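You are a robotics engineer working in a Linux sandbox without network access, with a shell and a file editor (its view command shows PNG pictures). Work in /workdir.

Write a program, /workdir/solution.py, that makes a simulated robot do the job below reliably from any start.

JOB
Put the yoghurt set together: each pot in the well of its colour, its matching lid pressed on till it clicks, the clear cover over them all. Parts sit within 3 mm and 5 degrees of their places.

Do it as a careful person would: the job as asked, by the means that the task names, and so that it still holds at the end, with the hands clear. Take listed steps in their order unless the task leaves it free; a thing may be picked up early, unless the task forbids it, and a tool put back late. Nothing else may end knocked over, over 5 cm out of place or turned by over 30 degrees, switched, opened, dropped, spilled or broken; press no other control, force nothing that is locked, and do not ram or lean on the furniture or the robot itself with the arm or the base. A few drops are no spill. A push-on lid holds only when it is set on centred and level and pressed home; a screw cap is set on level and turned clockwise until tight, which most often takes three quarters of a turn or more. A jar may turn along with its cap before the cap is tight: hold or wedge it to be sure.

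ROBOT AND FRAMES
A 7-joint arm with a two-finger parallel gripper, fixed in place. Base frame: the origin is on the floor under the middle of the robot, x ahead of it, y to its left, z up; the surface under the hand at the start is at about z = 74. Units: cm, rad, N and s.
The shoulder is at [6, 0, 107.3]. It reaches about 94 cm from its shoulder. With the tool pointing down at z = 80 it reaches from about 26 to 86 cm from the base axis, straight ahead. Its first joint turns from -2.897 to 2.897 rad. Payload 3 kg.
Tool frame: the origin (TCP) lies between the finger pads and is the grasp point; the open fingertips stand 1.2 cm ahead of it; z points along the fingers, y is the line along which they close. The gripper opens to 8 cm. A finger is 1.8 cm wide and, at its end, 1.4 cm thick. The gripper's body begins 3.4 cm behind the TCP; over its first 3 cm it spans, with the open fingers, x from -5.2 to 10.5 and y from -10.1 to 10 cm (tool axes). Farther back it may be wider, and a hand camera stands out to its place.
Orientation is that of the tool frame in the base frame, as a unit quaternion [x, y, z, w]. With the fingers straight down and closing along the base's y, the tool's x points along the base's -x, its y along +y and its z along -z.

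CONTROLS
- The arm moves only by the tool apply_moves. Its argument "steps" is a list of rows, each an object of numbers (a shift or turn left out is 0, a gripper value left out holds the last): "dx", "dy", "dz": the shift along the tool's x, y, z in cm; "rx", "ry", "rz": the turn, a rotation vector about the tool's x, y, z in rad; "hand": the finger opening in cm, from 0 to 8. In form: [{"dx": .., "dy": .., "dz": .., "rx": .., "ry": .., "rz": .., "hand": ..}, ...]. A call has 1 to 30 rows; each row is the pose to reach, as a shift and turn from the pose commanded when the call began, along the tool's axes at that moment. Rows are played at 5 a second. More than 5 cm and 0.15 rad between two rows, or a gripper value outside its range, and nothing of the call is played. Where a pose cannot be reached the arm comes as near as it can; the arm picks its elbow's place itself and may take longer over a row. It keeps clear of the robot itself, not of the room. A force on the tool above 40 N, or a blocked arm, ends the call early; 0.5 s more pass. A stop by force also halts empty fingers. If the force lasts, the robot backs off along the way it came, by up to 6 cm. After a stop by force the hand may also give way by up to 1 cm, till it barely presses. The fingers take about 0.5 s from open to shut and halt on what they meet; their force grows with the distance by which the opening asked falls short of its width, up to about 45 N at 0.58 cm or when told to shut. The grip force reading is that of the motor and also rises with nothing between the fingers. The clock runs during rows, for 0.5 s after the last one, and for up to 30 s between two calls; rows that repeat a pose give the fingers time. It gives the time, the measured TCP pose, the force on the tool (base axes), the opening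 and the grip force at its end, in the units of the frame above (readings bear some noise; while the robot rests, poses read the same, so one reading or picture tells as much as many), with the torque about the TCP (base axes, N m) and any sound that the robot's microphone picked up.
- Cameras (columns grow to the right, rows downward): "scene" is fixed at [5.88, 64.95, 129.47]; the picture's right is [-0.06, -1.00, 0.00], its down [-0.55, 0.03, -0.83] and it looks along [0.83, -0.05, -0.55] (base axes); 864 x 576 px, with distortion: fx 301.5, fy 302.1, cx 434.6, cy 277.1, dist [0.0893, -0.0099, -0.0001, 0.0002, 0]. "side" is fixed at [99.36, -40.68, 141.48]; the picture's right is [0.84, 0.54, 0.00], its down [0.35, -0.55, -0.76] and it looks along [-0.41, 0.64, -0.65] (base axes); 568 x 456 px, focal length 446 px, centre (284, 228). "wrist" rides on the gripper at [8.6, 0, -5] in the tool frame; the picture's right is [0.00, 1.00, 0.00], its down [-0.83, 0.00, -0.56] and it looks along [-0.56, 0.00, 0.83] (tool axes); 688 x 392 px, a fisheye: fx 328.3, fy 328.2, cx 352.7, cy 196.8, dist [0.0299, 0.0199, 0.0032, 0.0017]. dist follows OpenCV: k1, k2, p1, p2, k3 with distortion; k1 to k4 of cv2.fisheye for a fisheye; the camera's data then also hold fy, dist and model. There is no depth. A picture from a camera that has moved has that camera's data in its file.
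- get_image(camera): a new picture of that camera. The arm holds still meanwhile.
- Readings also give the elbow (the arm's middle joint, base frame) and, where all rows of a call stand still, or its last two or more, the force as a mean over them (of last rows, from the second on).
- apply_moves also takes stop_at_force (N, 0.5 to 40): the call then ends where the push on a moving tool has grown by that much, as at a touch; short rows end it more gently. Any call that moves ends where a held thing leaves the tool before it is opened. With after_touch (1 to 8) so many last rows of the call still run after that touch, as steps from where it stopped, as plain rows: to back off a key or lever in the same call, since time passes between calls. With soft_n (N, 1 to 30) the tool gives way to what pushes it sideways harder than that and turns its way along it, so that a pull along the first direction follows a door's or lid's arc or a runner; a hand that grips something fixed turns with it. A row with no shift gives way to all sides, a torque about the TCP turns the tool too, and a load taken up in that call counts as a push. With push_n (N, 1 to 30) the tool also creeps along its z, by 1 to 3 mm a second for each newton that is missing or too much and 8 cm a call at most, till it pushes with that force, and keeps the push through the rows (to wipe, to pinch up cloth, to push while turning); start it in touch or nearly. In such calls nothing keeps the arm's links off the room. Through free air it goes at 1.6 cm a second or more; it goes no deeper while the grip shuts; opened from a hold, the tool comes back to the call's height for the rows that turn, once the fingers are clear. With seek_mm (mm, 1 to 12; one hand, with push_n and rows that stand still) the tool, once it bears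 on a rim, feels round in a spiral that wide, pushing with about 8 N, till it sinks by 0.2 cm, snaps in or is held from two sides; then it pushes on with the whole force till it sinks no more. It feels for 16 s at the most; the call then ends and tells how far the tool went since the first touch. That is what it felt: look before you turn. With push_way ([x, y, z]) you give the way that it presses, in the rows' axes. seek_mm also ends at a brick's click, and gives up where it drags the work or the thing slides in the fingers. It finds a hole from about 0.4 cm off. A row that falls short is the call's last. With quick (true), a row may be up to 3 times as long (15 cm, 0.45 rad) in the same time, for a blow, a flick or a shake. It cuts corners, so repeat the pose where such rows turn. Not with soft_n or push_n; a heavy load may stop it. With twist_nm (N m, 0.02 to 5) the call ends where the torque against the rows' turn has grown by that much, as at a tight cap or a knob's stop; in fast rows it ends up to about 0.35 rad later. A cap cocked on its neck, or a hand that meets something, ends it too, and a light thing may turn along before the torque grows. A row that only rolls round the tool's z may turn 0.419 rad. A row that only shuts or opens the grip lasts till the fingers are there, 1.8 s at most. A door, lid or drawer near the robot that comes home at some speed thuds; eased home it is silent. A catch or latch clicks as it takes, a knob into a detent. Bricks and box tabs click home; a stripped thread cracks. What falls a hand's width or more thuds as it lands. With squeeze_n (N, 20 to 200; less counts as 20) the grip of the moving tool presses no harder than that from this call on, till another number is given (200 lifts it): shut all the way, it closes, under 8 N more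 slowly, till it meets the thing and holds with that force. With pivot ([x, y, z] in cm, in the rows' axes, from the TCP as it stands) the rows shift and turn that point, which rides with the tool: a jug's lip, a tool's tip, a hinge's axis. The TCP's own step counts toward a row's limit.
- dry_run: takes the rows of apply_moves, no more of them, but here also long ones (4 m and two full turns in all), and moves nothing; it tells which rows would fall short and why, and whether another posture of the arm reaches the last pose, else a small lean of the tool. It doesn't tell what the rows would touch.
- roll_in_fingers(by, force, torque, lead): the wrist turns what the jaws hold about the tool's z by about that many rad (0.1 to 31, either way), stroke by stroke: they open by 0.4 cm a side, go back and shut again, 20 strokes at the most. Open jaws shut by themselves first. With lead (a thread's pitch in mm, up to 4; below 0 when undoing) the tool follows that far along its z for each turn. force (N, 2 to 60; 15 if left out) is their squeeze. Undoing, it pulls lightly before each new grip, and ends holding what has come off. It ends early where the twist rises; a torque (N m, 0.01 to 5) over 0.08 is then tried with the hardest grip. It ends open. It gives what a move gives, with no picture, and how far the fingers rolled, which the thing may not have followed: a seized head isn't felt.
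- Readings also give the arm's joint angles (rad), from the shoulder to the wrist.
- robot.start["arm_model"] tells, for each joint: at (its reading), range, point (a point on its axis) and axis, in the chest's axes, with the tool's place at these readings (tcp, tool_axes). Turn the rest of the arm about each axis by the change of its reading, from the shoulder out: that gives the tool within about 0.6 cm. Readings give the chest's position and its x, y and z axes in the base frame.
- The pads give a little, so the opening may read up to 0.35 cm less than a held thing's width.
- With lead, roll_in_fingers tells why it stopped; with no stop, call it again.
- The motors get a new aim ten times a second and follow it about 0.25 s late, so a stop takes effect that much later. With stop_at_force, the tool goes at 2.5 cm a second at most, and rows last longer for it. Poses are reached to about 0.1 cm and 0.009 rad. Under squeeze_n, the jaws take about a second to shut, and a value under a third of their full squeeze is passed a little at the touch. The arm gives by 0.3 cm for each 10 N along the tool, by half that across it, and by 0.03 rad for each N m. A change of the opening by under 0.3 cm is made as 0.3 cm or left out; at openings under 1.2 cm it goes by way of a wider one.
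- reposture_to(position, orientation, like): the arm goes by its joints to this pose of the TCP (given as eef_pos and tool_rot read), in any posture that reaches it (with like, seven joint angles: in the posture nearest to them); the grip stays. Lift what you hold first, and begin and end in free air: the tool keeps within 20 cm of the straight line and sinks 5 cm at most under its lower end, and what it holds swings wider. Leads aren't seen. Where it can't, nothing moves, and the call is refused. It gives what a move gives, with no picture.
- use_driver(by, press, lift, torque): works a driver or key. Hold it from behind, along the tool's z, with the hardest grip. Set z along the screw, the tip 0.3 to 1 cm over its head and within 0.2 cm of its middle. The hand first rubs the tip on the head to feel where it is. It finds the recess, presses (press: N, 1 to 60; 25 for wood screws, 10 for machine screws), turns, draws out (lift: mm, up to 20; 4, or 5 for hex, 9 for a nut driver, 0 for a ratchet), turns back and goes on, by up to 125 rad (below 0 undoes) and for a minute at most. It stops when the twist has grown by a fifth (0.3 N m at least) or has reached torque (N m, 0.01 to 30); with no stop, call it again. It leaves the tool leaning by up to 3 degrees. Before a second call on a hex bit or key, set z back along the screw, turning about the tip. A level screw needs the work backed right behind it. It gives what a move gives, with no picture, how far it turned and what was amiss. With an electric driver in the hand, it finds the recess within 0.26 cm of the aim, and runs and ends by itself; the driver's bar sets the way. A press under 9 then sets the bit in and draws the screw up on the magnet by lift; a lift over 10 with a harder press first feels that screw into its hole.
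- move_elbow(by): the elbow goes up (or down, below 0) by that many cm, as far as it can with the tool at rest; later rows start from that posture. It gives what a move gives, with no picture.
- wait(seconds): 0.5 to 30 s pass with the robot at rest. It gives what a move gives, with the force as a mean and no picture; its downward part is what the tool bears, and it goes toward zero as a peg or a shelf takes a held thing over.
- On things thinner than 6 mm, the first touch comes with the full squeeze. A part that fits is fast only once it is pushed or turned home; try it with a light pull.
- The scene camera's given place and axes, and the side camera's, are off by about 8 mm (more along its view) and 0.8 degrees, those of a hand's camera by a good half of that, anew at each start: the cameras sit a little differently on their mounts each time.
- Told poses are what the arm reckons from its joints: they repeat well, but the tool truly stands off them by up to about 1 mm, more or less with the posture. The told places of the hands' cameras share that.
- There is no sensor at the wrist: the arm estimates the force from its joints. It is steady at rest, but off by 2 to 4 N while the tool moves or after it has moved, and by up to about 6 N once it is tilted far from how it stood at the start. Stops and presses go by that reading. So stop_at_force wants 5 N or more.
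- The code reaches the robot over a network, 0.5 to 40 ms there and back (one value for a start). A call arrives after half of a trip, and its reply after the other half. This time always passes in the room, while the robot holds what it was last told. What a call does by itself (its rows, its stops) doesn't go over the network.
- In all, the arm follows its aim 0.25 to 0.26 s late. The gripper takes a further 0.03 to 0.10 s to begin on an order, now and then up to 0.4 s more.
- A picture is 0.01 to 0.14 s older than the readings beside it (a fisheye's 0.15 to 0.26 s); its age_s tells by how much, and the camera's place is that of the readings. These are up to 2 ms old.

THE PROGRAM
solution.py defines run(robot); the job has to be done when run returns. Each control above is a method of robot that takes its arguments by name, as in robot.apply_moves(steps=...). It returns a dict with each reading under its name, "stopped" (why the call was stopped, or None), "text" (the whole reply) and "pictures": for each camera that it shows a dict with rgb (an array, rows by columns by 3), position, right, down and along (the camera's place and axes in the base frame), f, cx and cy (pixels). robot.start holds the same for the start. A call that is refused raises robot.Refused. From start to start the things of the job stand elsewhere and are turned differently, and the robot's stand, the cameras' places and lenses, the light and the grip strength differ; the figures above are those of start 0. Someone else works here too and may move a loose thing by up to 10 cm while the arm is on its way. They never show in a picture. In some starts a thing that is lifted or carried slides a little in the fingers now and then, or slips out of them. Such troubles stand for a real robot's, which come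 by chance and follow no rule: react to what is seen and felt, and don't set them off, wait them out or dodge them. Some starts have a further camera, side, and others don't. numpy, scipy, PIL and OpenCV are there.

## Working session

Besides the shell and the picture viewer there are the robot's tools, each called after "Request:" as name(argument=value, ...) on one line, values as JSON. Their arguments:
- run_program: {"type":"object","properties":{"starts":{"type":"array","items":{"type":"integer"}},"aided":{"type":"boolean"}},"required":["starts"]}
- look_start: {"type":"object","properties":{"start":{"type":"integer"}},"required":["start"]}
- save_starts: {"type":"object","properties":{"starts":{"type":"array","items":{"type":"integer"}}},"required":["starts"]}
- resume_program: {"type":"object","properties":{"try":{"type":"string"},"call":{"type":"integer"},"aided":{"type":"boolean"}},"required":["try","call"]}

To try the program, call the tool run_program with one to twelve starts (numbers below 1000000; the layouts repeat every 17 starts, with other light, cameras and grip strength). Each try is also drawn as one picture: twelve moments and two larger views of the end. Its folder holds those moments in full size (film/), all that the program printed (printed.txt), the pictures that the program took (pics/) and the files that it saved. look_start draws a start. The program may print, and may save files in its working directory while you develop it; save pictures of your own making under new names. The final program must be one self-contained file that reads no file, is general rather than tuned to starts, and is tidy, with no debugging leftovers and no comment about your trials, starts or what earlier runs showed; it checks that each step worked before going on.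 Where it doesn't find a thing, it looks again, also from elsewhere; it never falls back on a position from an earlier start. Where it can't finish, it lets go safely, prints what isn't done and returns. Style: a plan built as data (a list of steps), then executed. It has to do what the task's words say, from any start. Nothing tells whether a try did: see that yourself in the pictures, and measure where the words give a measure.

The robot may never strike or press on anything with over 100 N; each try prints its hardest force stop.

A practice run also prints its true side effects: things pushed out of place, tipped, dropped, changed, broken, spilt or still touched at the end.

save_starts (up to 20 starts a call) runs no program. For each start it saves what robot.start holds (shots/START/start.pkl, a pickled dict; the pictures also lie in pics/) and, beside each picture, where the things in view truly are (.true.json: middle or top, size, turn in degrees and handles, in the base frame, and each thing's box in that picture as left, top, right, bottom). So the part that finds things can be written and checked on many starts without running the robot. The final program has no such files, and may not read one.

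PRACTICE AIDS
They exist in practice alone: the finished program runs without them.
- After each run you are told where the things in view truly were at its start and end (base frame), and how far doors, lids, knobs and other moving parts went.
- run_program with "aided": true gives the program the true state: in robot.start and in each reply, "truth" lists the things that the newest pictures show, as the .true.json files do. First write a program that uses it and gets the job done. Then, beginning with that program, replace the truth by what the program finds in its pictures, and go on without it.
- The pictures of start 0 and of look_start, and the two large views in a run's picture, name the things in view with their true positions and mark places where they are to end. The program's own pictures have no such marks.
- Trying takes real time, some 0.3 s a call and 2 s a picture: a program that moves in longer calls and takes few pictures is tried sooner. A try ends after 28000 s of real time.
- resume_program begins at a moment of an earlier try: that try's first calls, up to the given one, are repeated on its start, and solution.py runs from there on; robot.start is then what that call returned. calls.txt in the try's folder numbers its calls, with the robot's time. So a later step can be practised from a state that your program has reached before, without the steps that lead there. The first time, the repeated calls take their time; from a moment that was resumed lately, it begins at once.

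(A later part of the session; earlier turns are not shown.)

```bash
cd /workdir && cat src/c_arm.py src/d_plan.py
```

```text
# ---------------------------------------------------------------- the arm

# A stance is (radius, bearing, height, twist, lean) of the TCP about the shoulder's upright axis.
# Twist 0 has the camera on the robot's side of the hand. The lean turns the hand about the line
# along which the fingers close, and raises the camera's side.
RADIUS, BEARING, HEIGHT, TWIST, LEAN = range(5)
UPPER_ARM, FOREARM, FOREARM_BEND, WRIST_OFFSET, WRIST_TO_TCP = 32.66, 39.28, 0.21, 8.8, 20.7
TWISTS = np.arange(-17, 34) * np.pi / 31
HAND_BOXES = (((-2.3, 2.3), (-10.3, 10.3), (-6.0, -3.4)), ((-3.2, 3.2), (-10.3, 10.3), (-10.5, -6.0)),
              ((-5.6, 0.0), (-1.7, 1.7), (-8.2, -4.2)), ((7.3, 11.0), (-1.6, 1.6), (-8.5, -4.4)),
              ((0.0, 8.0), (-0.8, 0.8), (-10.0, -6.5)), ((-4.6, 4.6), (-9.0, 4.6), (-15.0, -10.5)))
HAND_BODY = np.concatenate([box_points(box, 2.2) for box in HAND_BOXES])

# spare: roughly how far, in cm, it lies inside the arm's limits; links: balls of LINK_RADIUS that hold
# the wrist and forearm; joints: the angles of the first joint and of the last three
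Posture = namedtuple("Posture", "spare links joints")
LINK_RADIUS = 5.6


def hand_points(opening):
    return np.concatenate([HAND_BODY] + [box_points(box, 1.1) for box in finger_boxes(opening)])


def raised(stance, by):
    return stance + by * np.eye(5)[HEIGHT]


class Arm:
    """Moves the hand from stance to stance and keeps the newest readings."""

    def __init__(self, robot):
        self.robot, self.reading = robot, robot.start
        self.shoulder = np.add(robot.start["chest position"], robot.start["arm_model"]["point"][0])
        self.ranges = robot.start["arm_model"]["range"]
        self.opening, self.heard = 8.0, ""

    def tool(self):
        return Pose(np.array(self.reading["eef_pos"], float),
                    Rotation.from_quat(self.reading["tool_rot"]).as_matrix())

    def width(self):
        return self.reading["grip_width"]

    def stance_at(self, point, twist=0.0, lean=0.0):
        x, y, z = np.moveaxis(np.asarray(point, float), -1, 0)
        x, y = x - self.shoulder[0], y - self.shoulder[1]
        return np.stack(np.broadcast_arrays(np.hypot(x, y), np.arctan2(y, x), z, twist, lean), -1)

    def stance(self):
        at, axes = self.tool()
        stance = self.stance_at(at, 0.0, np.arctan2(axes[2, 0], -axes[2, 2]))
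        twist = np.arctan2(-axes[0, 1], axes[1, 1]) - stance[BEARING]
        stance[TWIST] = near_angle(twist, -self.reading["joint angles"][6])
        return stance

    def pose(self, stance):
        radius, bearing, height, twist, lean = (v[..., None] for v in np.moveaxis(stance, -1, 0))
        at = self.shoulder * [1, 1, 0] + radius * heading(bearing[..., 0]) + height * UP
        ahead = heading((bearing + twist)[..., 0])
        return Pose(at, np.stack([np.sin(lean) * UP - np.cos(lean) * ahead, np.cross(UP, ahead),
                                  -np.cos(lean) * UP - np.sin(lean) * ahead], -1))

    def holding(self, point, grip, twist, lean):
        """The stance that brings the point 'grip' of the tool frame to a point of the room."""
        stance = self.stance_at(point, twist, lean)
        for _ in range(4):
            stance = self.stance_at(point - (self.pose(stance).axes @ grip[..., None])[..., 0], twist, lean)
        return stance

    def posture(self, stance):
        """Estimates how the arm takes up a stance with its elbow up."""
        at, axes = self.pose(stance)
        along, closing = axes[..., 2], axes[..., 1]
        flange = at - WRIST_TO_TCP * along
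        hinge = unit(np.cross(along, np.cross(np.cross(UP, heading(stance[..., BEARING])), along)))
        for _ in range(6):
            wrist = flange + WRIST_OFFSET * np.cross(hinge, along)
            line = wrist - self.shoulder
            span, bearing = np.linalg.norm(line, axis=-1), np.arctan2(line[..., 1], line[..., 0])
            elbow = np.arccos(np.clip((FOREARM ** 2 + span ** 2 - UPPER_ARM ** 2) / (2 * FOREARM * span), -1, 1))
            slope = (np.arcsin(line[..., 2] / span) - elbow - FOREARM_BEND)[..., None]
            forearm, level = np.cos(slope) * heading(bearing) + np.sin(slope) * UP, np.cross(UP, heading(bearing))
            square = np.cross(forearm, along)
            hinge = unit(0.3 * hinge + square * np.sign((square * level).sum(-1, keepdims=True)))
        roll, bend = angle_about(forearm, level, hinge), angle_about(hinge, forearm, along)
        spin = near_angle(angle_about(along, hinge, closing), -stance[..., TWIST])
        lowest, highest = self.ranges[6]
        spare = np.min([UPPER_ARM + FOREARM - span, span - 22, 20 * (bend - self.ranges[5][0] - 0.15),
                        20 * np.maximum(0.8 - np.abs(roll), np.minimum(bend, 1.45 - np.abs(roll))),
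                        20 * (spin - lowest - 0.15), 20 * (highest - spin - 0.15)], 0)
        links = np.stack([flange - 3 * along, wrist, wrist + 7.5 * hinge, wrist - 12 * forearm + 4 * hinge,
                          wrist - 24 * forearm], -2)
        return Posture(spare, links, np.stack([bearing, roll, bend, spin], -1))

    def path(self, stances, stride):
        """The stances in between, no more than a stride and a small turn apart."""
        steps = []
        for start, end in zip(stances, stances[1:]):
            change = np.abs(end - start)
            length = np.linalg.norm([change[RADIUS], change[HEIGHT],
                                     change[BEARING] * max(start[RADIUS], end[RADIUS])])
            turn = np.hypot((end - start)[[BEARING, TWIST]].sum(), change[LEAN])
            if length + turn > 1e-3:
                count = int(max(length / stride, turn / 0.135)) + 1
                steps += [*np.linspace(start, end, count + 1)[1:], end]
        return np.array(steps or [stances[-1]])

    def go(self, *stances, stride=4.5, **options):
        """Passes through the stances; tells whether it got to the last without being stopped."""
        steps = self.path([self.stance(), *stances], stride)
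        steps = np.concatenate([steps, steps[-1:]])
        for part in np.array_split(steps, (len(steps) + 26) // 27):
            tool, poses = self.tool(), self.pose(part)
            rows = np.c_[(poses.at - tool.at) @ tool.axes, Rotation.from_matrix(tool.axes.T @ poses.axes).as_rotvec()]
            lead = int(max(np.linalg.norm(rows[0, :3]) / 4.9, np.linalg.norm(rows[0, 3:]) / 0.148))
            self.play([*np.linspace(0, rows[0], lead + 2)[1:], *rows[1:]], **options)
            if self.reading["stopped"] or np.linalg.norm(self.tool().at - poses.at[-1]) > 1.2:
                return False
        return True

    def lift_elbow(self):
        """Brings the elbow back up if it has swung aside, which would use up the first joint's range."""
        _, shoulder, swivel, *_ = self.reading["joint angles"]
        if abs(np.sin(shoulder) * np.sin(swivel)) > 0.17:
            self.reading = self.robot.move_elbow(by=20)

    def flipped(self):
        return abs(self.reading["joint angles"][2]) > 1.3

    def unflip(self, stance):
        """Goes by the joints to a stance in free air, with the shoulder the usual way round."""
        (at, axes), (bearing, *wrist) = self.pose(stance), self.posture(stance).joints.tolist()
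        self.reading = self.robot.reposture_to(position=at.tolist(), like=[bearing, 0.0, 0.0, 2.0, *wrist],
                                               orientation=Rotation.from_matrix(axes).as_quat().tolist())

    def set_fingers(self, opening):
        self.opening = opening
        self.play(np.zeros((3, 6)))

    def play(self, rows, **options):
        steps = [dict(zip(("dx", "dy", "dz", "rx", "ry", "rz", "hand"), map(float, (*row, self.opening))))
                 for row in rows]
        self.reading = self.robot.apply_moves(steps=steps, **options)
        self.heard += str(self.reading.get("heard") or "")

# ---------------------------------------------------------------- the scene and ways through it

@dataclass(eq=False)
class Thing:
    kind: Kind
    colour: str
    pose: Pose = None  # None while it is in the hand or lost
    last: Pose = None  # where it was when it was taken or lost
    home: bool = False

    def leave(self, pose):
        """Notes that it is no longer where it was."""
        self.pose, self.last, self.home = None, pose, False

    def columns(self):
        """Upright cylinders (middle of the top, radius) that hold it."""
        if tilt_of(self.pose) < 0.05:
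            return [(self.pose.at - top * UP, radius) for radius, top, _ in self.kind.solids]
        points = hull_points(self.kind, self.pose)
        top = np.r_[points[:, :2].mean(0), points[:, 2].max()]
        return [(top, apart(points, top).max())]

    def __str__(self):
        return "cover" if self.kind is COVER else f"{self.colour} {self.kind.name}"


@dataclass
class Scene:
    """What is known of the things on the table."""
    things: list
    table: float = TABLE_GUESS
    maker: Pose = None
    wells: list = None  # their colours
    leaflet: Pose = None
    ground: np.ndarray = None  # the half planes of a polygon that lies wholly on the table

    def of_kind(self, kind):
        return [thing for thing in self.things if thing.kind is kind]

    def loose(self):
        return [thing for thing in self.things if thing.pose is not None and not thing.home]

    def pot_for(self, lid):
        return next(pot for pot in self.of_kind(POT) if pot.colour == lid.colour)

    def seat(self, thing):
        """Where the thing's top belongs."""
        offset = 0 * UP if thing.kind is COVER else well_offset(self.wells.index(thing.colour))
        return self.maker.at + self.maker.axes @ offset + thing.kind.seat * UP

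    def unblocked(self, view, target=None):
        """The view with whatever stands before a point masked; with no point, all that stands on the maker."""
        view, eye = view.copy(), view.camera().at
        bodies = [(thing.pose.at, np.maximum(hull_points(thing.kind, thing.pose),
                                             [-np.inf, -np.inf, self.maker.at[2] if thing.home else -np.inf]))
                  for thing in self.things if thing.pose is not None and thing.kind is not COVER]
        if target is not None and target[2] < self.maker.at[2] + 3:
            bodies.append((self.maker.at, self.maker.at + MAKER_RADIUS * circle(24)))
        for middle, points in bodies:
            if target is None or apart(middle, eye) < apart(target, eye) - 1.5:
                view.hide(points)
        return view

    def is_free(self, points):
        """Whether a fallen thing could be at each point: outside all that is known, but not high in the air."""
        free = (points[..., 2] > self.table - 0.3) & (self.leaflet_gap(points) > -1.5)
        free &= (points[..., 2] < self.table + COVER.height + 0.5) | (self.gap(points) < COVER.height)
        free &= (apart(points, self.maker.at) > MAKER_RADIUS - 0.5) | (points[..., 2] > self.maker.at[2])
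        for thing in self.things:
            if thing.pose is not None:
                inner = (points - thing.pose.at) @ thing.pose.axes
                for radius, top, bottom in thing.kind.solids:
                    free &= (apart(inner, 0) > radius) | (inner[..., 2] > -top) | (inner[..., 2] < -bottom)
        return free

    def leaflet_gap(self, points):
        if self.leaflet is None:
            return np.full(points.shape[:-1], np.inf)
        back, across, up = np.moveaxis((points - self.leaflet.at) @ self.leaflet.axes, -1, 0)
        return np.max([up * np.sin(LEAFLET_LEAN) - back * np.cos(LEAFLET_LEAN), back - LEAFLET_DEPTH,
                       np.abs(across) - LEAFLET_WIDTH / 2, up - LEAFLET_HEIGHT], 0) - 0.8

    def columns(self, skip=()):
        columns = [] if self.maker is None else [(self.maker.at, MAKER_RADIUS)]
        return columns + [column for thing in self.things if thing.pose and thing not in skip
                          for column in thing.columns()]

    def gap(self, points, skip=()):
        """How far each point is from the nearest thing."""
        gap = self.leaflet_gap(points)
        x, y, z = np.moveaxis(np.float32(points), -1, 0)
        for top, radius in self.columns(skip):
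            a, b, c = np.float32(top)
            beside, above = np.hypot(x - a, y - b) - np.float32(radius), z - c
            gap = np.minimum(gap, np.maximum(np.maximum(beside, above), 0.7 * (beside + above)))
        return gap

    def rough_poses(self, thing, blob, views):
        """Roughly fitted poses, tipped every way, that a thing whose colour shows toward a point might have."""
        kind, edges, wide = thing.kind, edges_of(thing.kind, thing.colour), (1.5, 0.8)
        if kind is COVER:
            knob = fit(edges[:1], Pose(blob), views, (0, 1, 2), reaches=2 * wide).pose.at
            for axes in all_tilted(np.arange(6) / 6, 30):
                yield fit(edges, Pose(knob, axes), views, (3, 4), axes, wide).pose
            return
        sight = blob - np.mean([view.camera().at for view in views], 0)
        for axes in all_tilted((0, np.pi, np.pi / 2, 0.7), 11):
            height, hearts = -hull_points(kind, Pose(kind.heart * axes[:, 2], axes))[:, 2].min(), {}
            for top, radius in [(self.table * UP, np.inf), *self.columns()]:
                heart = blob + sight * (top[2] + height - blob[2]) / sight[2]
                if apart(heart, top) < radius + 1 and self.is_free(heart):
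                    hearts[round(top[2])] = heart
            for heart in hearts.values():
                yield fit(edges, Pose(heart + kind.heart * axes[:, 2], axes), views, (0, 1, 5), reaches=wide).pose

    def find_fallen(self, thing, views, middle, half):
        """Searches the space over a square of the table for a thing that may lie any way up; gives the best Fit."""
        kind, colour, best = thing.kind, thing.colour, Fit(None, 0.0, 0, None)
        for blob in find_blobs(colour, kind.width, views, np.r_[middle[:2], self.table], half, self.is_free):
            near = clearest(views, blob + 4 * circle(8))
            for pose in self.rough_poses(thing, blob, near):
                trial = fit(edges_of(kind, colour), pose, near, range(5), pose.axes, (0.8, 0.4, 0.15))
                heart = (trial.pose.at - kind.heart * trial.pose.axes[:, 2])[None]
                if (trial.count > 40 and trial.share > best.share
                        and self.is_free(heart + 0.75 * (hull_points(kind, trial.pose, solids=1) - heart)).all()
                        and passes_for(chroma(colours_at(near, heart)).sum(), colour)):
                    best = trial
            note("fallen", colour, blob, 0, best.share, best.count, best.pose and best.pose.at)
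            if best.share > kind.sure + 0.15:
                break
        return best


# grip: the thing's pose in the tool frame; merit: below 0 if the hand doesn't fit or reach
Grasp = namedtuple("Grasp", "stance grip merit")
# goal: the pose in which the thing is set down; worth: the merit less the cost of leaning
Transfer = namedtuple("Transfer", "start goal merit worth")
NO_TRANSFER = Transfer(Grasp(None, None, -np.inf), None, -np.inf, -np.inf)
TIGHT, TOO_TIGHT = 0.3, -0.3  # merits
APPROACH, FINGER_PLAY = 7.0, 1.4
LEANS = (-0.85, 1.7)


def upright_lean(grip):
    """The hand's lean at which a thing in this grip is upright."""
    return np.arctan2(grip.axes[0, 2], -grip.axes[2, 2])


def end_to_end(grip):
    return abs(grip.axes[1, 2]) > 0.7


def width_in(thing, grip):
    return thing.kind.height if end_to_end(grip) else thing.kind.width


def opening_for(thing, grip):
    return min(width_in(thing, grip) + FINGER_PLAY, 8.0)


def grip_on(thing, upright, short=0.0):
    """A grip across the thing, near the end that faces the hand; short: how far the TCP stops before its axis."""
    kind, flipped = thing.kind, np.cos(upright) < 0
    depth = kind.depth + (0.8 if kind is POT and tilt_of(thing.pose) > 0.5 else 0.0)
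    depth = min(depth, kind.room - 1.2 * abs(np.cos(upright)) - abs(np.sin(upright)))
    axes = turned([0, np.pi - upright, 0])
    return Pose(axes @ [-short, 0, kind.height - depth if flipped else depth], axes)


def grips_for(thing):
    """The grips that are worth trying on a thing as it is now, each with the least that it will cost."""
    if tilt_of(thing.pose) < 0.2:
        options = [(lean / 10, 0.0) for lean in range(-2, 11)] + [(lean, 0.6) for lean in (0.8, 0.9, 1.0)]
        return [(grip_on(thing, lean, short), 1.2 * abs(lean - usual_lean(thing)) + short) for lean, short in options]
    grips = [(grip_on(thing, lean * np.pi / 32), 0.0) for lean in range(-31, 33)]
    if thing.kind is POT and abs(tilt_of(thing.pose) - np.pi / 2) < 0.15:
        grips += [(Pose(np.array([0, side * POT.height / 2, 1.7]), turned([-side * np.pi / 2, 0, 0])), 0.5)
                  for side in (1, -1)]
    return grips


def usual_lean(thing):
    """The cover's knob is held with a lean, which lets the camera look down on the maker."""
    return 0.5 if thing.kind is COVER else 0.0


class Planner:
    """Chooses grasps and routes that keep the hand clear of things and within the arm's reach."""

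    def __init__(self, arm, scene):
        self.arm, self.scene = arm, scene

    def clearance(self, stances, hand, load=np.zeros((0, 3)), skip=()):
        """How far hand, load, wrist and forearm stay from things. The table's height is known the best."""
        scene, (at, axes), links = self.scene, self.arm.pose(stances), self.arm.posture(stances).links
        points = at[..., None, :] + np.concatenate([hand, load]) @ np.swapaxes(axes, -1, -2)
        return np.min([scene.gap(points, skip).min(-1), 6 * (points[..., :len(hand), 2].min(-1) - scene.table),
                       np.minimum(scene.gap(links, skip), links[..., 2] - scene.table).min(-1) - LINK_RADIUS], 0)

    def backed_off(self, stance, distance):
        at, axes = self.arm.pose(stance)
        return self.arm.stance_at(at - distance * axes[..., 2], stance[..., TWIST], stance[..., LEAN])

    def stances_round(self, pose, grip):
        """The stances in which the hand has this grip on a thing with this pose."""
        arm, tilt, upright = self.arm, tilt_of(pose), upright_lean(grip)
        if is_level(pose) and end_to_end(grip):
            return np.zeros((0, 5))
        if is_level(pose):
            return arm.holding(pose.at, grip.at, TWISTS, near_angle(upright + np.pi * round(tilt / np.pi), 0))
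        way = np.arctan2(pose.axes[1, 2], pose.axes[0, 2])
        if end_to_end(grip):
            turns = [(way - np.sign(grip.axes[1, 2]) * np.pi / 2, lean / 10) for lean in range(-6, 11, 2)]
        else:
            turns = [(way + np.pi, upright - tilt), (way, upright + tilt)]
        turns = np.c_[np.zeros((len(turns), 3)), turns]
        stances = arm.stance_at(pose.at - arm.pose(turns).axes @ grip.at, 0.0, near_angle(turns[:, LEAN], 0))
        stances[:, TWIST] = near_angle(turns[:, TWIST] - stances[:, BEARING], TWISTS.mean())
        return stances

    def stance_like(self, stance, pose, grip):
        """Of the stances round a thing, the one that is turned the most like a given stance."""
        stances = self.stances_round(pose, grip)
        return stances[np.argmin(np.abs(stances - stance)[:, [TWIST, LEAN]].sum(1))]

    def best_grasp(self, thing, poses, grip, skip=(), twist=None):
        """The best way to have the hand round the thing, in one of these poses, with this grip."""
        stances = np.concatenate([self.stances_round(pose, grip) for pose in poses])
        if not len(stances):
            return Grasp(None, grip, -np.inf)
        spare = self.arm.posture(np.array([stances, self.backed_off(stances, APPROACH),
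                                           raised(stances, 6), raised(stances, 11)])).spare.min(0)
        usable = (spare > 0.2) & (stances[:, LEAN] > LEANS[0]) & (stances[:, LEAN] < LEANS[1])
        clear = np.full(len(stances), -9.0)
        if usable.any():
            hand = hand_points(opening_for(thing, grip))
            backs = (0, APPROACH / 2, APPROACH) if np.abs(stances[usable, LEAN]).max() > 0.05 else (0,)
            clear[usable] = np.min([self.clearance(self.backed_off(stances[usable], back), hand, skip=(thing, *skip))
                                    for back in backs], 0)
        merit = np.minimum(clear, 1.4 + 0.1 * clear.clip(0, 4)) * (0.7 + 0.15 * spare.clip(0, 2))
        turn = np.abs(stances[:, TWIST] - (self.arm.stance()[TWIST] if twist is None else twist))
        cost = 0.06 * turn + 0.35 * np.abs(stances[:, BEARING] - stances[0, BEARING]) + 0.8 * np.abs(stances[:, LEAN])
        best = np.argmax(merit - cost)
        return Grasp(stances[best], grip, merit[best])

    def under(self, thing):
        """What the thing is set onto."""
        return (self.scene.pot_for(thing),) if thing.kind is LID else ()

    def transfer(self, thing, goals, most_lean=np.inf, skip=()):
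        """The best way to grasp the thing so that it can be set down in one of the goal poses."""
        best, skip = NO_TRANSFER, (*self.under(thing), *skip)
        for grip, least_cost in sorted(grips_for(thing), key=lambda option: option[1]):
            if not goals or abs(upright_lean(grip)) > most_lean or best.worth > 1.55 - least_cost:
                continue
            start = self.best_grasp(thing, [thing.pose], grip, skip)
            if start.merit > TOO_TIGHT:
                end = self.best_grasp(thing, goals, grip, skip, start.stance[TWIST])
                merit = min(start.merit, end.merit)
                if merit <= TOO_TIGHT:
                    continue
                cost = max(least_cost, *(1.2 * abs(grasp.stance[LEAN] - usual_lean(thing)) for grasp in (start, end)))
                worth = merit + 0.1 * max(start.merit, end.merit) - cost - 2 * (merit < TIGHT)
                if worth > best.worth:
                    best = Transfer(start, carried(self.arm.pose(end.stance), grip), merit, worth)
        return best

    def next_move(self, thing):
        """What to move next, and how, to get a thing to its seat: the thing itself or one that is in its way."""
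        best = self.own_move(thing)
        near = sorted((other for other in self.scene.loose() if other is not thing),
                      key=lambda other: apart(other.pose.at, thing.pose.at) - other.kind.solids[-1][0])
        movable = []
        for other in near[:4] if best.merit < TIGHT else ():
            aside = self.parking(other, avoid=thing.pose.at)
            if aside.merit > max(best.merit, 0):
                movable.append(other)
                if self.own_move(thing, movable).merit > max(best.merit, 0) + TIGHT:
                    return other, aside
        return thing, best

    def own_move(self, thing, skip=()):
        """The way to seat a thing, or to park it if that gives the hand a better hold."""
        direct = self.transfer(thing, [Pose(self.scene.seat(thing))], thing.kind.lean, skip)
        if direct.merit < 2 * TIGHT:
            parked = self.parking(thing, skip)
            if parked.merit > direct.start.merit + TIGHT:
                return parked
        return direct

    def parking(self, thing, skip=(), avoid=None):
        """The best way to stand the thing on a free spot of the table, or, if it has fallen, a step toward that."""
        spots = self.free_spots(thing, avoid)
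        best = self.transfer(thing, [Pose(spot + thing.kind.height * UP) for spot in spots], skip=skip)
        if best.merit < 2 * TIGHT and tilt_of(thing.pose) > 0.5 and thing.kind is not COVER:
            step = self.transfer(thing, self.halfway_poses(thing, spots), skip=skip)
            best = max(best, step, key=lambda transfer: transfer.merit)
        return best

    def halfway_poses(self, thing, spots):
        """Poses in which a pot is easy to stand up, or from which a lid tips over onto its right side."""
        if thing.kind is POT:
            tilt, height = np.pi / 2, POT.width / 2
        else:
            tilt, height = (1.1, 7.0) if tilt_of(thing.pose) > 2.3 else (0.5, 2.6)
        poses = [Pose(spot + height * UP + thing.kind.height / 2 * axes[:, 2], axes)
                 for spot in spots for axes in tilted(tilt, np.arange(12) * np.pi / 6)]
        if thing.kind is LID:
            return poses
        grips = [grip_on(thing, upright) for upright in (-0.8, 1.1)]
        return [pose for pose in poses if max(self.best_grasp(thing, [pose], grip).merit for grip in grips) > 1.4]

    def free_spots(self, thing, avoid=None):
        """Places on the table, within reach, where the thing could be set down; the best first."""
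        scene, radius = self.scene, thing.kind.solids[-1][0]
        spots = Plan([*scene.maker.at[:2], scene.table], 60, 1.5).points.reshape(-1, 3)
        inside = -(spots[:, :2] @ scene.ground[:, :2].T + scene.ground[:, 2]).max(1)
        out = self.arm.stance_at(spots)[:, RADIUS]
        room = scene.gap(spots, (thing,)) - radius
        worth = np.minimum(room, 7) - 0.12 * apart(spots, (thing.pose or thing.last).at) - 0.5 * np.maximum(out - 75, 0)
        worth[(inside < radius - 0.5) | (room < 1.5) | (out < 36) | (out > (82 if thing.kind is COVER else 79))] = -np.inf
        if avoid is not None:
            worth[apart(spots, avoid) < radius + 16] = -np.inf
        chosen = []
        while len(chosen) < 8 and worth.max() > -np.inf:
            chosen.append(spots[np.argmax(worth)])
            worth[apart(spots, chosen[-1]) < 6] = -np.inf
        return chosen

    def route(self, start, end, load, floor):
        """Waypoints to the end: up to a clear height no less than floor, across, and down."""
        arm, hand, ends = self.arm, hand_points(self.arm.opening), np.array([start, end])
        wanted = np.clip(self.clearance(ends, hand, load).min() - 0.1, 0.8, 2.0)
        ease = min(0.1, arm.posture(ends).spare.min() - 0.3)
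        nearest = ends[:, RADIUS].min()
        hubs = [(radius, kept) for kept in (1, 0) for radius in (nearest, nearest - 7, nearest - 14, 64) if radius >= 30]
        best = -np.inf, None
        for rise, hub in itertools.product((0, 2, 4, 7, 11, 16, 22), (None, *hubs)):
            way = ends[[0, 1] if hub is None else [0, 0, 1, 1]]
            way[:, HEIGHT] = np.maximum(way[:, HEIGHT], floor + rise)
            if hub is not None:
                way[1:3, RADIUS], way[1:3, LEAN] = hub[0], hub[1] * way[1:3, LEAN]
            slack = min(arm.posture(arm.path([start, *way, end], 2.5)).spare.min() - ease, 0)
            if slack > best[0]:
                margin = min(self.clearance(arm.path(way, 2.5), hand, load).min() - wanted, 0)
                if margin > -wanted and slack + margin > best[0]:
                    best = slack + margin, [*way, end]
            if best[0] == 0:
                break
        return best[1]
```

```bash
cd /workdir && cat src/e_job.py; cat dev/hook.py
```

```text
# ---------------------------------------------------------------- the skills

class Trouble(Exception):
    """A step went wrong; a fresh look and a new attempt may mend it."""


TOUCH, PRESSES = 8.0, (20.0, 32.0)  # the forces that end a guarded move and the presses on a lid
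OVERVIEW = [np.array([30, bearing, 112, 0, 0]) for bearing in (1.5, 0.9, 0.3, -0.3)]
LOOKOUTS = ((14, -10), (20, 1), (8, 10), (17, 13), (2, 2), (11, -14), (5, -7))  # back from a point, and aside


class Job:
    """The skills that the steps of the plan are made of."""

    def __init__(self, robot):
        self.robot, self.arm, self.lens = robot, Arm(robot), Lens()
        self.scene = Scene([Thing(kind, colour) for kind in (POT, LID) for colour in COLOURS]
                           + [Thing(COVER, "teal")])
        self.planner = Planner(self.arm, self.scene)
        self.held = self.grip = None  # the thing in the hand, and its pose in the tool frame
        self.grip_seen = False
        self.lookout_offsets = itertools.cycle(LOOKOUTS)

    # ------------------------------------------------------------ seeing

    def look(self):
        """A picture, with the hand's contents masked; a held thing is measured in it first."""
        view = View(self.robot.get_image(camera="wrist")["pictures"]["wrist"], self.lens, self.arm.tool())
        if self.held:
            self.grip_seen = self.measure_held(view)
            if self.held.kind is not COVER:
                view.hide(hull_points(self.held.kind, carried(view.tool, self.grip)))
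        view.hide_fingers(self.arm.width())
        return view

    def tour(self, stances, floor=0.0):
        """Pictures from these stances, going from one to the next no lower than floor."""
        views = []
        for stance in stances:
            self.travel(stance, floor)
            views.append(self.look())
        return views

    def outer_ring(self):
        bearing = self.arm.stance_at(self.scene.maker.at)[BEARING]
        return [np.array([56, bearing + turn, 110, 0, -0.2]) for turn in (-0.7, -0.25, 0.2, 0.6)]

    def lookouts(self, point):
        """Stances from which the surroundings of a point can be seen; other ones each time."""
        radius, bearing = self.arm.stance_at(point)[[RADIUS, BEARING]]
        return [np.array([max(min(radius, 76) - back, 30), bearing + side / radius, 105, 0, 0])
                for back, side in itertools.islice(self.lookout_offsets, 3)]

    def survey(self):
        """Finds the maker, calibrates the camera on it, and finds everything else."""
        scene, arm = self.scene, self.arm
        scene.maker = scene.leaflet = None
        views = self.tour(OVERVIEW, 112)
        middle = np.array([45, 25, TABLE_GUESS + MAKER_HEIGHT])
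        maker = find_maker(views, middle, 60)
        if maker is None:
            views += self.tour([np.array([52, b, 110, 0, -0.2]) for b in np.arange(-0.6, 1.6, 0.5)], 110)
            maker = find_maker(views, middle, 70)
        if maker is None:
            raise Trouble("the maker is not in sight")
        scene.maker = maker
        views += self.tour(self.outer_ring(), 110)
        close = [arm.holding(maker.at, np.array([aside, 0, 15.0]), twist, lean)
                 for aside, twist, lean in ((0, -1.4, 0), (0, 0, 0), (0, 1.5, 0), (-6, np.pi, 0.5))]
        self.calibrate(views + self.tour(close[:1], 106) + self.tour(close[1:]))
        foot = scene.maker.at - MAKER_HEIGHT * UP
        scene.table = foot[2]
        scene.leaflet = find_leaflet(*map_table(views, foot), arm.stance_at(foot)[BEARING])
        self.find_standing(views, foot, 70)
        feet = [foot + MAKER_RADIUS * circle(24)] + [hull_points(thing.kind, thing.pose) for thing in scene.loose()]
        scene.ground = ConvexHull(np.concatenate(feet)[:, :2]).equations
        self.search()

    def calibrate(self, views):
        scene, lens = self.scene, self.lens
        scene.maker, lens.mount = align_mount(views, scene.maker)
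        deck = np.median(colours_at(views, scene.maker.at + 1.5 * circle(8)), 0)
        lens.gain = np.float32(lens.gain * deck.mean() / deck)
        scene.wells = ring_colours(views, scene.maker)
        result = fit(ring_edges(scene.wells), scene.maker, views, (0, 1, 2, 5, *range(6, 12)),
                     reaches=(1.0, 0.6, 1.0, 0.6, 0.3, 0.15))
        note("calibration", result.share, result.pose.at, result.mount)
        scene.maker, lens.mount = result.pose, result.mount
        if result.share < 0.7:
            raise Trouble("the maker's rings don't fit the pictures")

    def lost(self):
        return [thing for thing in self.scene.things if thing.pose is None and thing is not self.held]

    def find_standing(self, views, middle, half, doubt=0.0):
        """Looks for the lost things standing on a square of the table; doubt asks for a better fit."""
        scene = self.scene
        for kind in (COVER, POT, LID):
            wanted = [thing for thing in self.lost() if thing.kind is kind]
            if not wanted:
                continue

            def possible(tops):
                return ((scene.gap(tops - kind.height * UP) > kind.solids[-1][0] - 2.0)
                        & (self.arm.stance_at(tops)[..., RADIUS] < 104))

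            found = []
            for paint, result in sorted(find_things(kind, views, [*middle[:2], scene.table + kind.height], half,
                                                    possible), key=lambda entry: -entry[1].share):
                if result.share > kind.sure + doubt and all(apart(result.pose.at, other.pose.at) > 3 for _, other in found):
                    found.append((paint, result))
            costs = np.array([[min(hue_gap(paint, thing.colour), 45) / 45 - result.share for paint, result in found]
                              for thing in wanted])
            rivals = [thing.colour for thing in scene.of_kind(kind) if thing not in wanted]
            for row, column in zip(*linear_sum_assignment(costs)):
                paint, result = found[column]
                if passes_for(paint, wanted[row].colour, rivals):
                    self.locate(wanted[row], result.pose, views)
                    note("found", wanted[row], result.pose.at, result.share, hue_gap(paint, wanted[row].colour), tilt_of(wanted[row].pose))

    def find_in_wells(self, views):
        """Looks for the lost pots in the wells that should be empty."""
        for owner in self.scene.of_kind(POT):
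            pose = Pose(self.scene.seat(owner))
            if not owner.home and all(self.seated_pose(owner, view) for view in clearest(views, pose.at[None])[:2]):
                for pot in self.lost():
                    if pot.kind is POT and passes_for(paint_of(POT, pose, views), pot.colour):
                        pot.pose, pot.home = pose, pot is owner

    def locate(self, thing, pose, views):
        views = clearest([self.scene.unblocked(view, pose.at) for view in views], hull_points(thing.kind, pose))
        thing.pose = settled(thing.kind, thing.colour, pose, views, self.scene.table)

    def scan(self, stances, middle, half):
        """Looks at a square of the table for the lost things, whichever way up they are."""
        scene, views = self.scene, self.tour(stances)
        self.recheck(views)
        self.find_standing(views, middle, half, doubt=0.18)
        self.find_in_wells(views)
        for thing in self.lost():
            result = scene.find_fallen(thing, views, middle, half)
            if result.share > thing.kind.sure + 0.03:
                self.locate(thing, result.pose, views)
                note("lying", thing, thing.pose.at, tilt_of(thing.pose), result.share)
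        self.find_standing(views, middle, half)

    def search(self):
        """Looks for whatever is lost: round where it was last, then all over the table."""
        for thing in self.scene.things:
            for _ in range(2):
                if thing in self.lost() and thing.last:
                    self.scan(self.lookouts(thing.last.at), thing.last.at, 24)
        if self.lost():
            self.scan([*OVERVIEW, *self.outer_ring()], self.scene.maker.at, 60)

    def recheck(self, views, target=None):
        """Measures the target and the other loose things in view anew; tells whether all have stayed."""
        stayed = True
        for thing in self.scene.loose():
            clear = [self.scene.unblocked(view, thing.pose.at) for view in views
                     if apart(thing.pose.at, view.tool.at) < 26]
            fits = [fit_near(thing.kind, thing.colour, thing.pose, [view]) for view in clear
                    if thing is target or view.shows(hull_points(thing.kind, thing.pose)) > 0.8]
            if not fits:
                continue
            result = max(fits, key=lambda trial: trial.share)
            note("check", thing, thing is target, result.share, result.count, result.pose.at - thing.pose.at)
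            if result.share < thing.kind.sure - 0.1:
                thing.leave(thing.pose)
                stayed = False
            elif np.abs(hull_points(thing.kind, result.pose) - hull_points(thing.kind, thing.pose)).max() > 0.7:
                thing.pose, stayed = result.pose, False
            elif thing is target:
                thing.pose = result.pose
        return stayed

    def follow_maker(self, view):
        """Measures the maker's place anew, looking round for it if it has been moved."""
        scene, edges = self.scene, ring_edges(self.scene.wells)
        result = fit(edges, scene.maker, [scene.unblocked(view)], (0, 1, 5), reaches=(0.5, 0.25, 0.12))
        note("maker", result.share, result.count, result.pose.at - scene.maker.at)
        if result.share < 0.42 or result.count < 40:
            views = self.tour(self.lookouts(scene.maker.at))
            rough = find_maker(views, scene.maker.at, 26) or scene.maker
            result = max((fit(edges, Pose(rough.at, turned(sixth * np.pi / 3 * UP) @ rough.axes), views, (0, 1, 5))
                          for sixth in range(6)), key=lambda trial: trial.share)
            note("maker again", result.share, result.count, result.pose.at - scene.maker.at)
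            if result.share < 0.3:
                raise Trouble("the maker is not in sight")
        scene.maker = result.pose
        for thing in scene.things:
            if thing.home:
                thing.pose = Pose(scene.seat(thing))

    def measure_held(self, view):
        """Fits the held thing's pose in the hand; tells whether it shows there."""
        kind, tool, expected = self.held.kind, view.tool, carried(view.tool, self.grip)
        edges, best = edges_of(kind, self.held.colour), Fit(expected, 0.0, 0, None)
        for slide, tilt in ((0, 0), (0.8, 0), (0, 0.15), (0, -0.15), (0.8, 0.15), (0.8, -0.15), (0, 0.35), (0, -0.35)):
            swing = turned(tilt * tool.axes[:, 1])
            start = Pose(tool.at + swing @ (expected.at - tool.at) - slide * UP, swing @ expected.axes)
            trial = fit(edges, start, [view], range(5), start.axes, (0.5, 0.25, 0.12, 0.08))
            best = max(best, trial, key=lambda result: result.share)
            if best.share > kind.sure + 0.1:
                break
        tilt = np.linalg.norm(best.pose.axes[:, 2] - expected.axes[:, 2])
        note("held", self.held, best.share, best.count, (best.pose.at - expected.at) @ tool.axes, tilt)
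        if best.share < kind.sure - 0.1:
            return False
        if tilt < (0.015 if kind is COVER else 0.03):
            best = fit(edges, Pose(best.pose.at, expected.axes), [view], (0, 1, 2), reaches=(0.12, 0.08))
        self.grip = seen_from(tool, best.pose)
        note("grip", self.grip.at)
        return True

    def seated_pose(self, thing, view):
        """The thing's measured pose if the picture shows it in its place, else None."""
        seat = self.scene.seat(thing)
        edges = edges_of(thing.kind, thing.colour)[:4 if thing.kind is POT else None]
        result = fit(edges, Pose(seat), [self.scene.unblocked(view, seat)], reaches=(0.5, 0.25, 0.12, 0.08))
        note("seated", thing, result.share, result.count, result.pose.at - seat)
        return result.pose if result.share > thing.kind.sure - 0.1 and apart(result.pose.at, seat) < 0.3 else None

    def confirm(self, things, view):
        """Makes sure that things sit in their places, looking again from elsewhere in case of doubt."""
        poses = [self.seated_pose(thing, view) for thing in things]
        for stance in () if all(poses) else self.lookouts(self.scene.maker.at):
            view, = self.tour([stance])
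            self.follow_maker(view)
            poses = [pose or self.seated_pose(thing, view) for thing, pose in zip(things, poses)]
            if all(poses):
                break
        for thing, pose in zip(things, poses):
            if pose:
                thing.pose = pose
            else:
                thing.leave(thing.pose)
        if not all(poses):
            raise Trouble(f"the {things[poses.index(None)]} doesn't sit in its place")

    # ------------------------------------------------------------ handling

    def move(self, *stances, **options):
        """Moves the arm; tells whether it got there. Losing the held thing on the way is a trouble."""
        arrived = self.arm.go(*stances, **options)
        if self.held and abs(self.arm.width() - width_in(self.held, self.grip)) > 0.8:
            thing = self.release()
            raise Trouble(f"the {thing} slipped out of the fingers")
        return arrived

    def travel(self, stance, floor=0.0):
        """Goes to a stance along a clear way, high enough to pass over whatever may have been moved."""
        arm, load = self.arm, hull_points(self.held.kind, self.grip) if self.held else np.zeros((0, 3))
        if arm.flipped():
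            aloft = np.array([54, arm.stance()[BEARING], 110, 0, 0])
            self.move(*self.planner.route(arm.stance(), aloft, load, 104) or [aloft])
            if arm.stance()[HEIGHT] > 103:
                arm.unflip(aloft)
        arm.lift_elbow()
        floor = max(floor, self.scene.table + (8.5 + self.held.kind.height if self.held else 13))
        way = self.planner.route(arm.stance(), stance, load, floor)
        if way is None:
            raise Trouble("there is no clear way")
        if not self.move(*way):
            raise Trouble(f"the arm was held up on its way ({self.arm.reading['stopped']})")

    def pick(self, thing, grasp):
        arm, planner = self.arm, self.planner
        arm.opening = opening_for(thing, grasp.grip)
        hover = planner.backed_off(grasp.stance, APPROACH)
        self.travel(hover)
        if not self.recheck([self.look()], thing):
            raise Trouble("something has been moved")
        stance = planner.stance_like(grasp.stance, thing.pose, grasp.grip)
        if self.move(planner.backed_off(stance, APPROACH - 2), stance, stride=0.5, stop_at_force=TOUCH):
            arm.set_fingers(0.0)
            if abs(arm.width() - width_in(thing, grasp.grip)) < 0.5:
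                self.held, self.grip = thing, seen_from(arm.tool(), thing.pose)
                thing.leave(thing.pose)
                return
            arm.set_fingers(opening_for(thing, grasp.grip))
        self.move(hover)
        raise Trouble(f"the fingers missed the {thing}")

    def line_up(self, goal, hover, sight):
        """Brings the held thing over a goal, which sight(view) measures anew; gives the stance that sets it there."""
        thing, planner = self.held, self.planner
        for _ in range(4):
            grasp = planner.best_grasp(thing, [goal], self.grip, planner.under(thing))
            if grasp.merit <= TOO_TIGHT:
                raise Trouble(f"there is no room to set the {thing} down")
            self.travel(raised(grasp.stance, hover))
            goal = sight(self.look())
            stance = planner.stance_like(grasp.stance, goal, self.grip)
            wanted, tool = self.arm.pose(raised(stance, hover)), self.arm.tool()
            if np.linalg.norm(wanted.at - tool.at) < 0.8 and np.abs(wanted.axes - tool.axes).max() < 0.06:
                return stance
        raise Trouble(f"the {thing} doesn't stay in line")

    def lower(self, stance, hover, beyond):
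        """Lowers the held thing to a stance, and beyond till it touches; tells whether it got down to there."""
        self.move(raised(stance, hover - 0.8), raised(stance, 1.4), stride=0.5, stop_at_force=TOUCH)
        self.move(raised(stance, -beyond), stride=0.15, stop_at_force=TOUCH)
        note("touch", self.arm.tool().at - self.arm.pose(stance).at, self.arm.reading["force"], self.arm.heard)
        return self.arm.stance()[HEIGHT] - stance[HEIGHT] < 0.45

    def press(self):
        """Presses down, harder each time; tells whether a click is heard."""
        for force in PRESSES:
            if "snap" not in self.arm.heard:
                self.move(raised(self.arm.stance(), -2.8), stride=0.12, stop_at_force=force)
                note("press", force, self.arm.tool().at, self.arm.reading["force"], self.arm.heard)
        return "snap" in self.arm.heard

    def release(self):
        thing, self.held = self.held, None
        thing.leave(carried(self.arm.tool(), self.grip))
        self.arm.set_fingers(opening_for(thing, self.grip))
        return thing

    def let_go(self):
        self.release()
        self.move(self.planner.backed_off(self.arm.stance(), APPROACH))

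    def put_down(self, goal):
        """Sets the held thing down on the table, where it counts as lost till it has been seen."""
        def sight(view):
            if not self.recheck([view]):
                raise Trouble("something has been moved")
            return goal

        self.lower(self.line_up(goal, 4.0, sight), 4.0, beyond=0.0)
        self.let_go()

    def free_hand(self):
        """Stands what is in the hand on a free spot, or else puts it back where it was taken."""
        thing = self.held
        if thing:
            spots = [Pose(spot + thing.kind.height * UP) for spot in self.planner.free_spots(thing)]
            self.put_down(next((spot for spot in spots
                                if self.planner.best_grasp(thing, [spot], self.grip).merit > TIGHT), thing.last))

    def take(self, thing):
        """Gets a thing into the hand in a grip that can seat it, first moving it or its neighbours if need be."""
        if self.held is thing and abs(upright_lean(self.grip)) < thing.kind.lean + 0.25 and not end_to_end(self.grip):
            return
        self.free_hand()
        for _ in range(5):
            self.search()
            if thing.pose is None:
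                raise Trouble(f"the {thing} is not in sight")
            mover, transfer = self.planner.next_move(thing)
            note("take", thing, mover, transfer.merit, transfer.start.stance, transfer.goal and transfer.goal.at)
            if transfer.merit <= TOO_TIGHT:
                thing.leave(thing.pose)
                raise Trouble(f"the hand can't get at the {thing}")
            self.pick(mover, transfer.start)
            if apart(transfer.goal.at, self.scene.seat(thing)) < 1:
                return
            self.put_down(transfer.goal)
        raise Trouble(f"the {thing} doesn't come to stand within reach")

    # ------------------------------------------------------------ the steps

    def seat(self, thing):
        """Takes a thing to its place in the set, and checks that it sits there."""
        def sight(view):
            if not self.grip_seen:
                raise Trouble(f"the {thing} doesn't show in the hand")
            self.follow_maker(view)
            if kind is not LID:
                return Pose(scene.seat(thing))
            self.confirm([scene.pot_for(thing)], view)
            return Pose(scene.pot_for(thing).pose.at + (LID.seat - POT.seat) * UP)

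        scene, kind = self.scene, thing.kind
        self.take(thing)
        stance = self.line_up(Pose(scene.seat(thing)), kind.hover, sight)
        self.arm.heard = ""
        if not (self.lower(stance, kind.hover, beyond=0.5) and (kind is not LID or self.press())):
            self.move(raised(stance, kind.hover))
            raise Trouble(f"the {thing} doesn't go home")
        self.let_go()
        thing.pose, thing.home = Pose(scene.seat(thing)), True
        self.confirm([thing], self.look())

    def close_set(self, cover):
        """Checks that all the lids are still on, and seats the cover."""
        if not self.held:
            view, = self.tour([self.arm.holding(self.scene.maker.at, np.array([-3, 0, 19.0]), 0.0, 0.0)])
            self.follow_maker(view)
            self.confirm(self.scene.of_kind(LID), view)
        self.seat(cover)

    def withdraw(self):
        """Takes the hand away. What it still holds is first set down on whatever is under it."""
        if self.held:
            self.move(raised(self.arm.stance(), -25), stride=0.3, stop_at_force=TOUCH)
            self.let_go()
        stance = self.arm.stance()
        self.travel(np.array([np.clip(stance[RADIUS] - 15, 35, 50), stance[BEARING], 108, stance[TWIST], 0]))


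# ---------------------------------------------------------------- the plan

Step = namedtuple("Step", "title stage action thing needs")
TURN = 4  # attempts at a step before the others have their turn


def build_plan(job):
    """Pots, lids, cover; the nearer things of each kind first, which clears the way to the farther."""
    def distance(thing):
        return np.inf if thing.pose is None else job.arm.stance_at(thing.pose.at)[RADIUS]

    scene = job.scene
    pots, lids, (cover,) = (sorted(scene.of_kind(kind), key=distance) for kind in (POT, LID, COVER))
    return ([Step(f"set the {pot} in its well", 0, job.seat, pot, ()) for pot in pots]
            + [Step(f"press the {lid} on", 1, job.seat, lid, (scene.pot_for(lid),)) for lid in lids]
            + [Step("put the cover on", 2, job.close_set, cover, (*pots, *lids))])


def attempt(job, title, action, *things, times=1):
    """Tells whether the action went through without a trouble, within so many attempts."""
    for _ in range(times):
        try:
            action(*things)
            return True
        except (Trouble, job.robot.Refused) as trouble:
            print(f"{title}: {trouble}")
    return False


def execute(job, plan):
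    """Works through the open steps in their order. One that keeps failing is put off, and at last given up."""
    tries = Counter()
    while True:
        ready = [step for step in plan
                 if not step.thing.home and all(thing.home for thing in step.needs) and tries[step] < 3 * TURN]
        if not ready:
            return
        step = min(ready, key=lambda step: (tries[step] // (2 * TURN), step.stage, tries[step] // TURN))
        tries[step] += 1
        if not attempt(job, step.title, step.action, step.thing) and tries[step] % TURN == 0:
            attempt(job, "free the hand", job.free_hand)


def run(robot):
    job = Job(robot)
    if not attempt(job, "look over the table", job.survey, times=TURN):
        print("Not done: nothing was put together, as the set wasn't found.")
        return
    plan = build_plan(job)
    execute(job, plan)
    attempt(job, "free the hand", job.free_hand, times=TURN)
    attempt(job, "take the hand away", job.withdraw, times=TURN)
    undone = [step.title for step in plan if not step.thing.home]
    print("Not done: " + "; ".join(undone) if undone else "The set is together.")

# ======== development wrapper (not part of the final program) ========
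import pickle as _pk, time as _tm
_F = open('moves.txt', 'w')
def note(*a):
    print('    #', *[('%.2f' % x if isinstance(x, float) else np.round(x, 2).tolist() if isinstance(x, np.ndarray) else x) for x in a], file=_F, flush=True)
_print = print
def print(*a, **k):
    _print(*a, **k)
    if 'file' not in k: _print('    !!', *a, file=_F, flush=True)
class _Log:
    def __init__(s, robot):
        s._r = robot; s.start = robot.start; s.Refused = robot.Refused; s.log = []; s.last = robot.start; s.tag = ''; s.calls = _F; s.n = 0; s.seen = {}
    def _move(s, name, k):
        o = s.last = getattr(s._r, name)(**k); s.n += 1
        print(s.n, name[:5], len(k.get('steps', ())), {a: b for a, b in k.items() if a != 'steps'} or '', 't', o['clock'], o['eef_pos'], 'F', o['force'], 'g', o['grip_width'], o['grip_force'], 'q', np.round(o['joint angles'], 2).tolist(), o.get('heard', ''), o['stopped'] or '', o['text'].split('clock')[0].strip(), file=s.calls, flush=True)
        return o
    def __getattr__(s, name): return lambda **k: s._move(name, k)
    def get_image(s, camera):
        i = s._r.get_image(camera=camera); s.n += 1
        print(s.n, 'picture', len(s.log), file=s.calls, flush=True)
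        for t in i.get('truth') or ():
            was = s.seen.get(t['name']); s.seen[t['name']] = t
            if was and (np.linalg.norm(np.subtract(was['centre'], t['centre'])) > .25 or abs(was['tilt'] - t['tilt']) > 2):
                print('    TRUE', t['name'], was['centre'], '->', t['centre'], 'tilt', t['tilt'], file=s.calls)
        i2 = dict(i); i2['pictures'] = {c: dict(p, rgb=None) for c, p in i['pictures'].items()}
        s.log.append(dict(n=s.n, cam=camera, move={k: v for k, v in s.last.items() if k != 'pictures'}, img=i2))
        _pk.dump(s.log, open('log.pkl', 'wb'))
        return i
_run = run
def run(robot):
    t0 = _tm.time(); c0 = _tm.process_time(); r = _Log(robot)
    try: _run(r)
    finally:
        print('real %.0f s, cpu %.0f s, calls %d, pictures %d' % (_tm.time() - t0, _tm.process_time() - c0, r.n, len(r.log)))
        if robot.start.get('truth'):
            r.get_image('scene'); T = r.seen; m = np.array(T['yoghurt maker']['centre']); a = np.radians(T['yoghurt maker']['yaw']); bad = []
            for i, c in enumerate(COLOURS):
                for n, z in ((c + ' stoneware pot', 4.1), (c + ' pot lid', 7.3)):
                    e = np.array(T[n]['centre']) - m - z * UP; e = e - min((7.2 * heading(a + k * np.pi / 6) for k in range(12)), key=lambda w: np.linalg.norm(w - e))
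                    if np.hypot(*e[:2]) > .27 or abs(e[2]) > .11 or T[n]['tilt'] > 2: bad.append((n, e.round(2).tolist(), T[n]['tilt']))
            t = T['clear dome cover']; e = np.array(t['centre']) - m - 6.7 * UP
            if np.hypot(*e[:2]) > .25 or abs(e[2]) > .11 or t['tilt'] > 2: bad.append(('cover', e.round(2).tolist(), t['tilt']))
            print('VERDICT', bad or 'ok')
```

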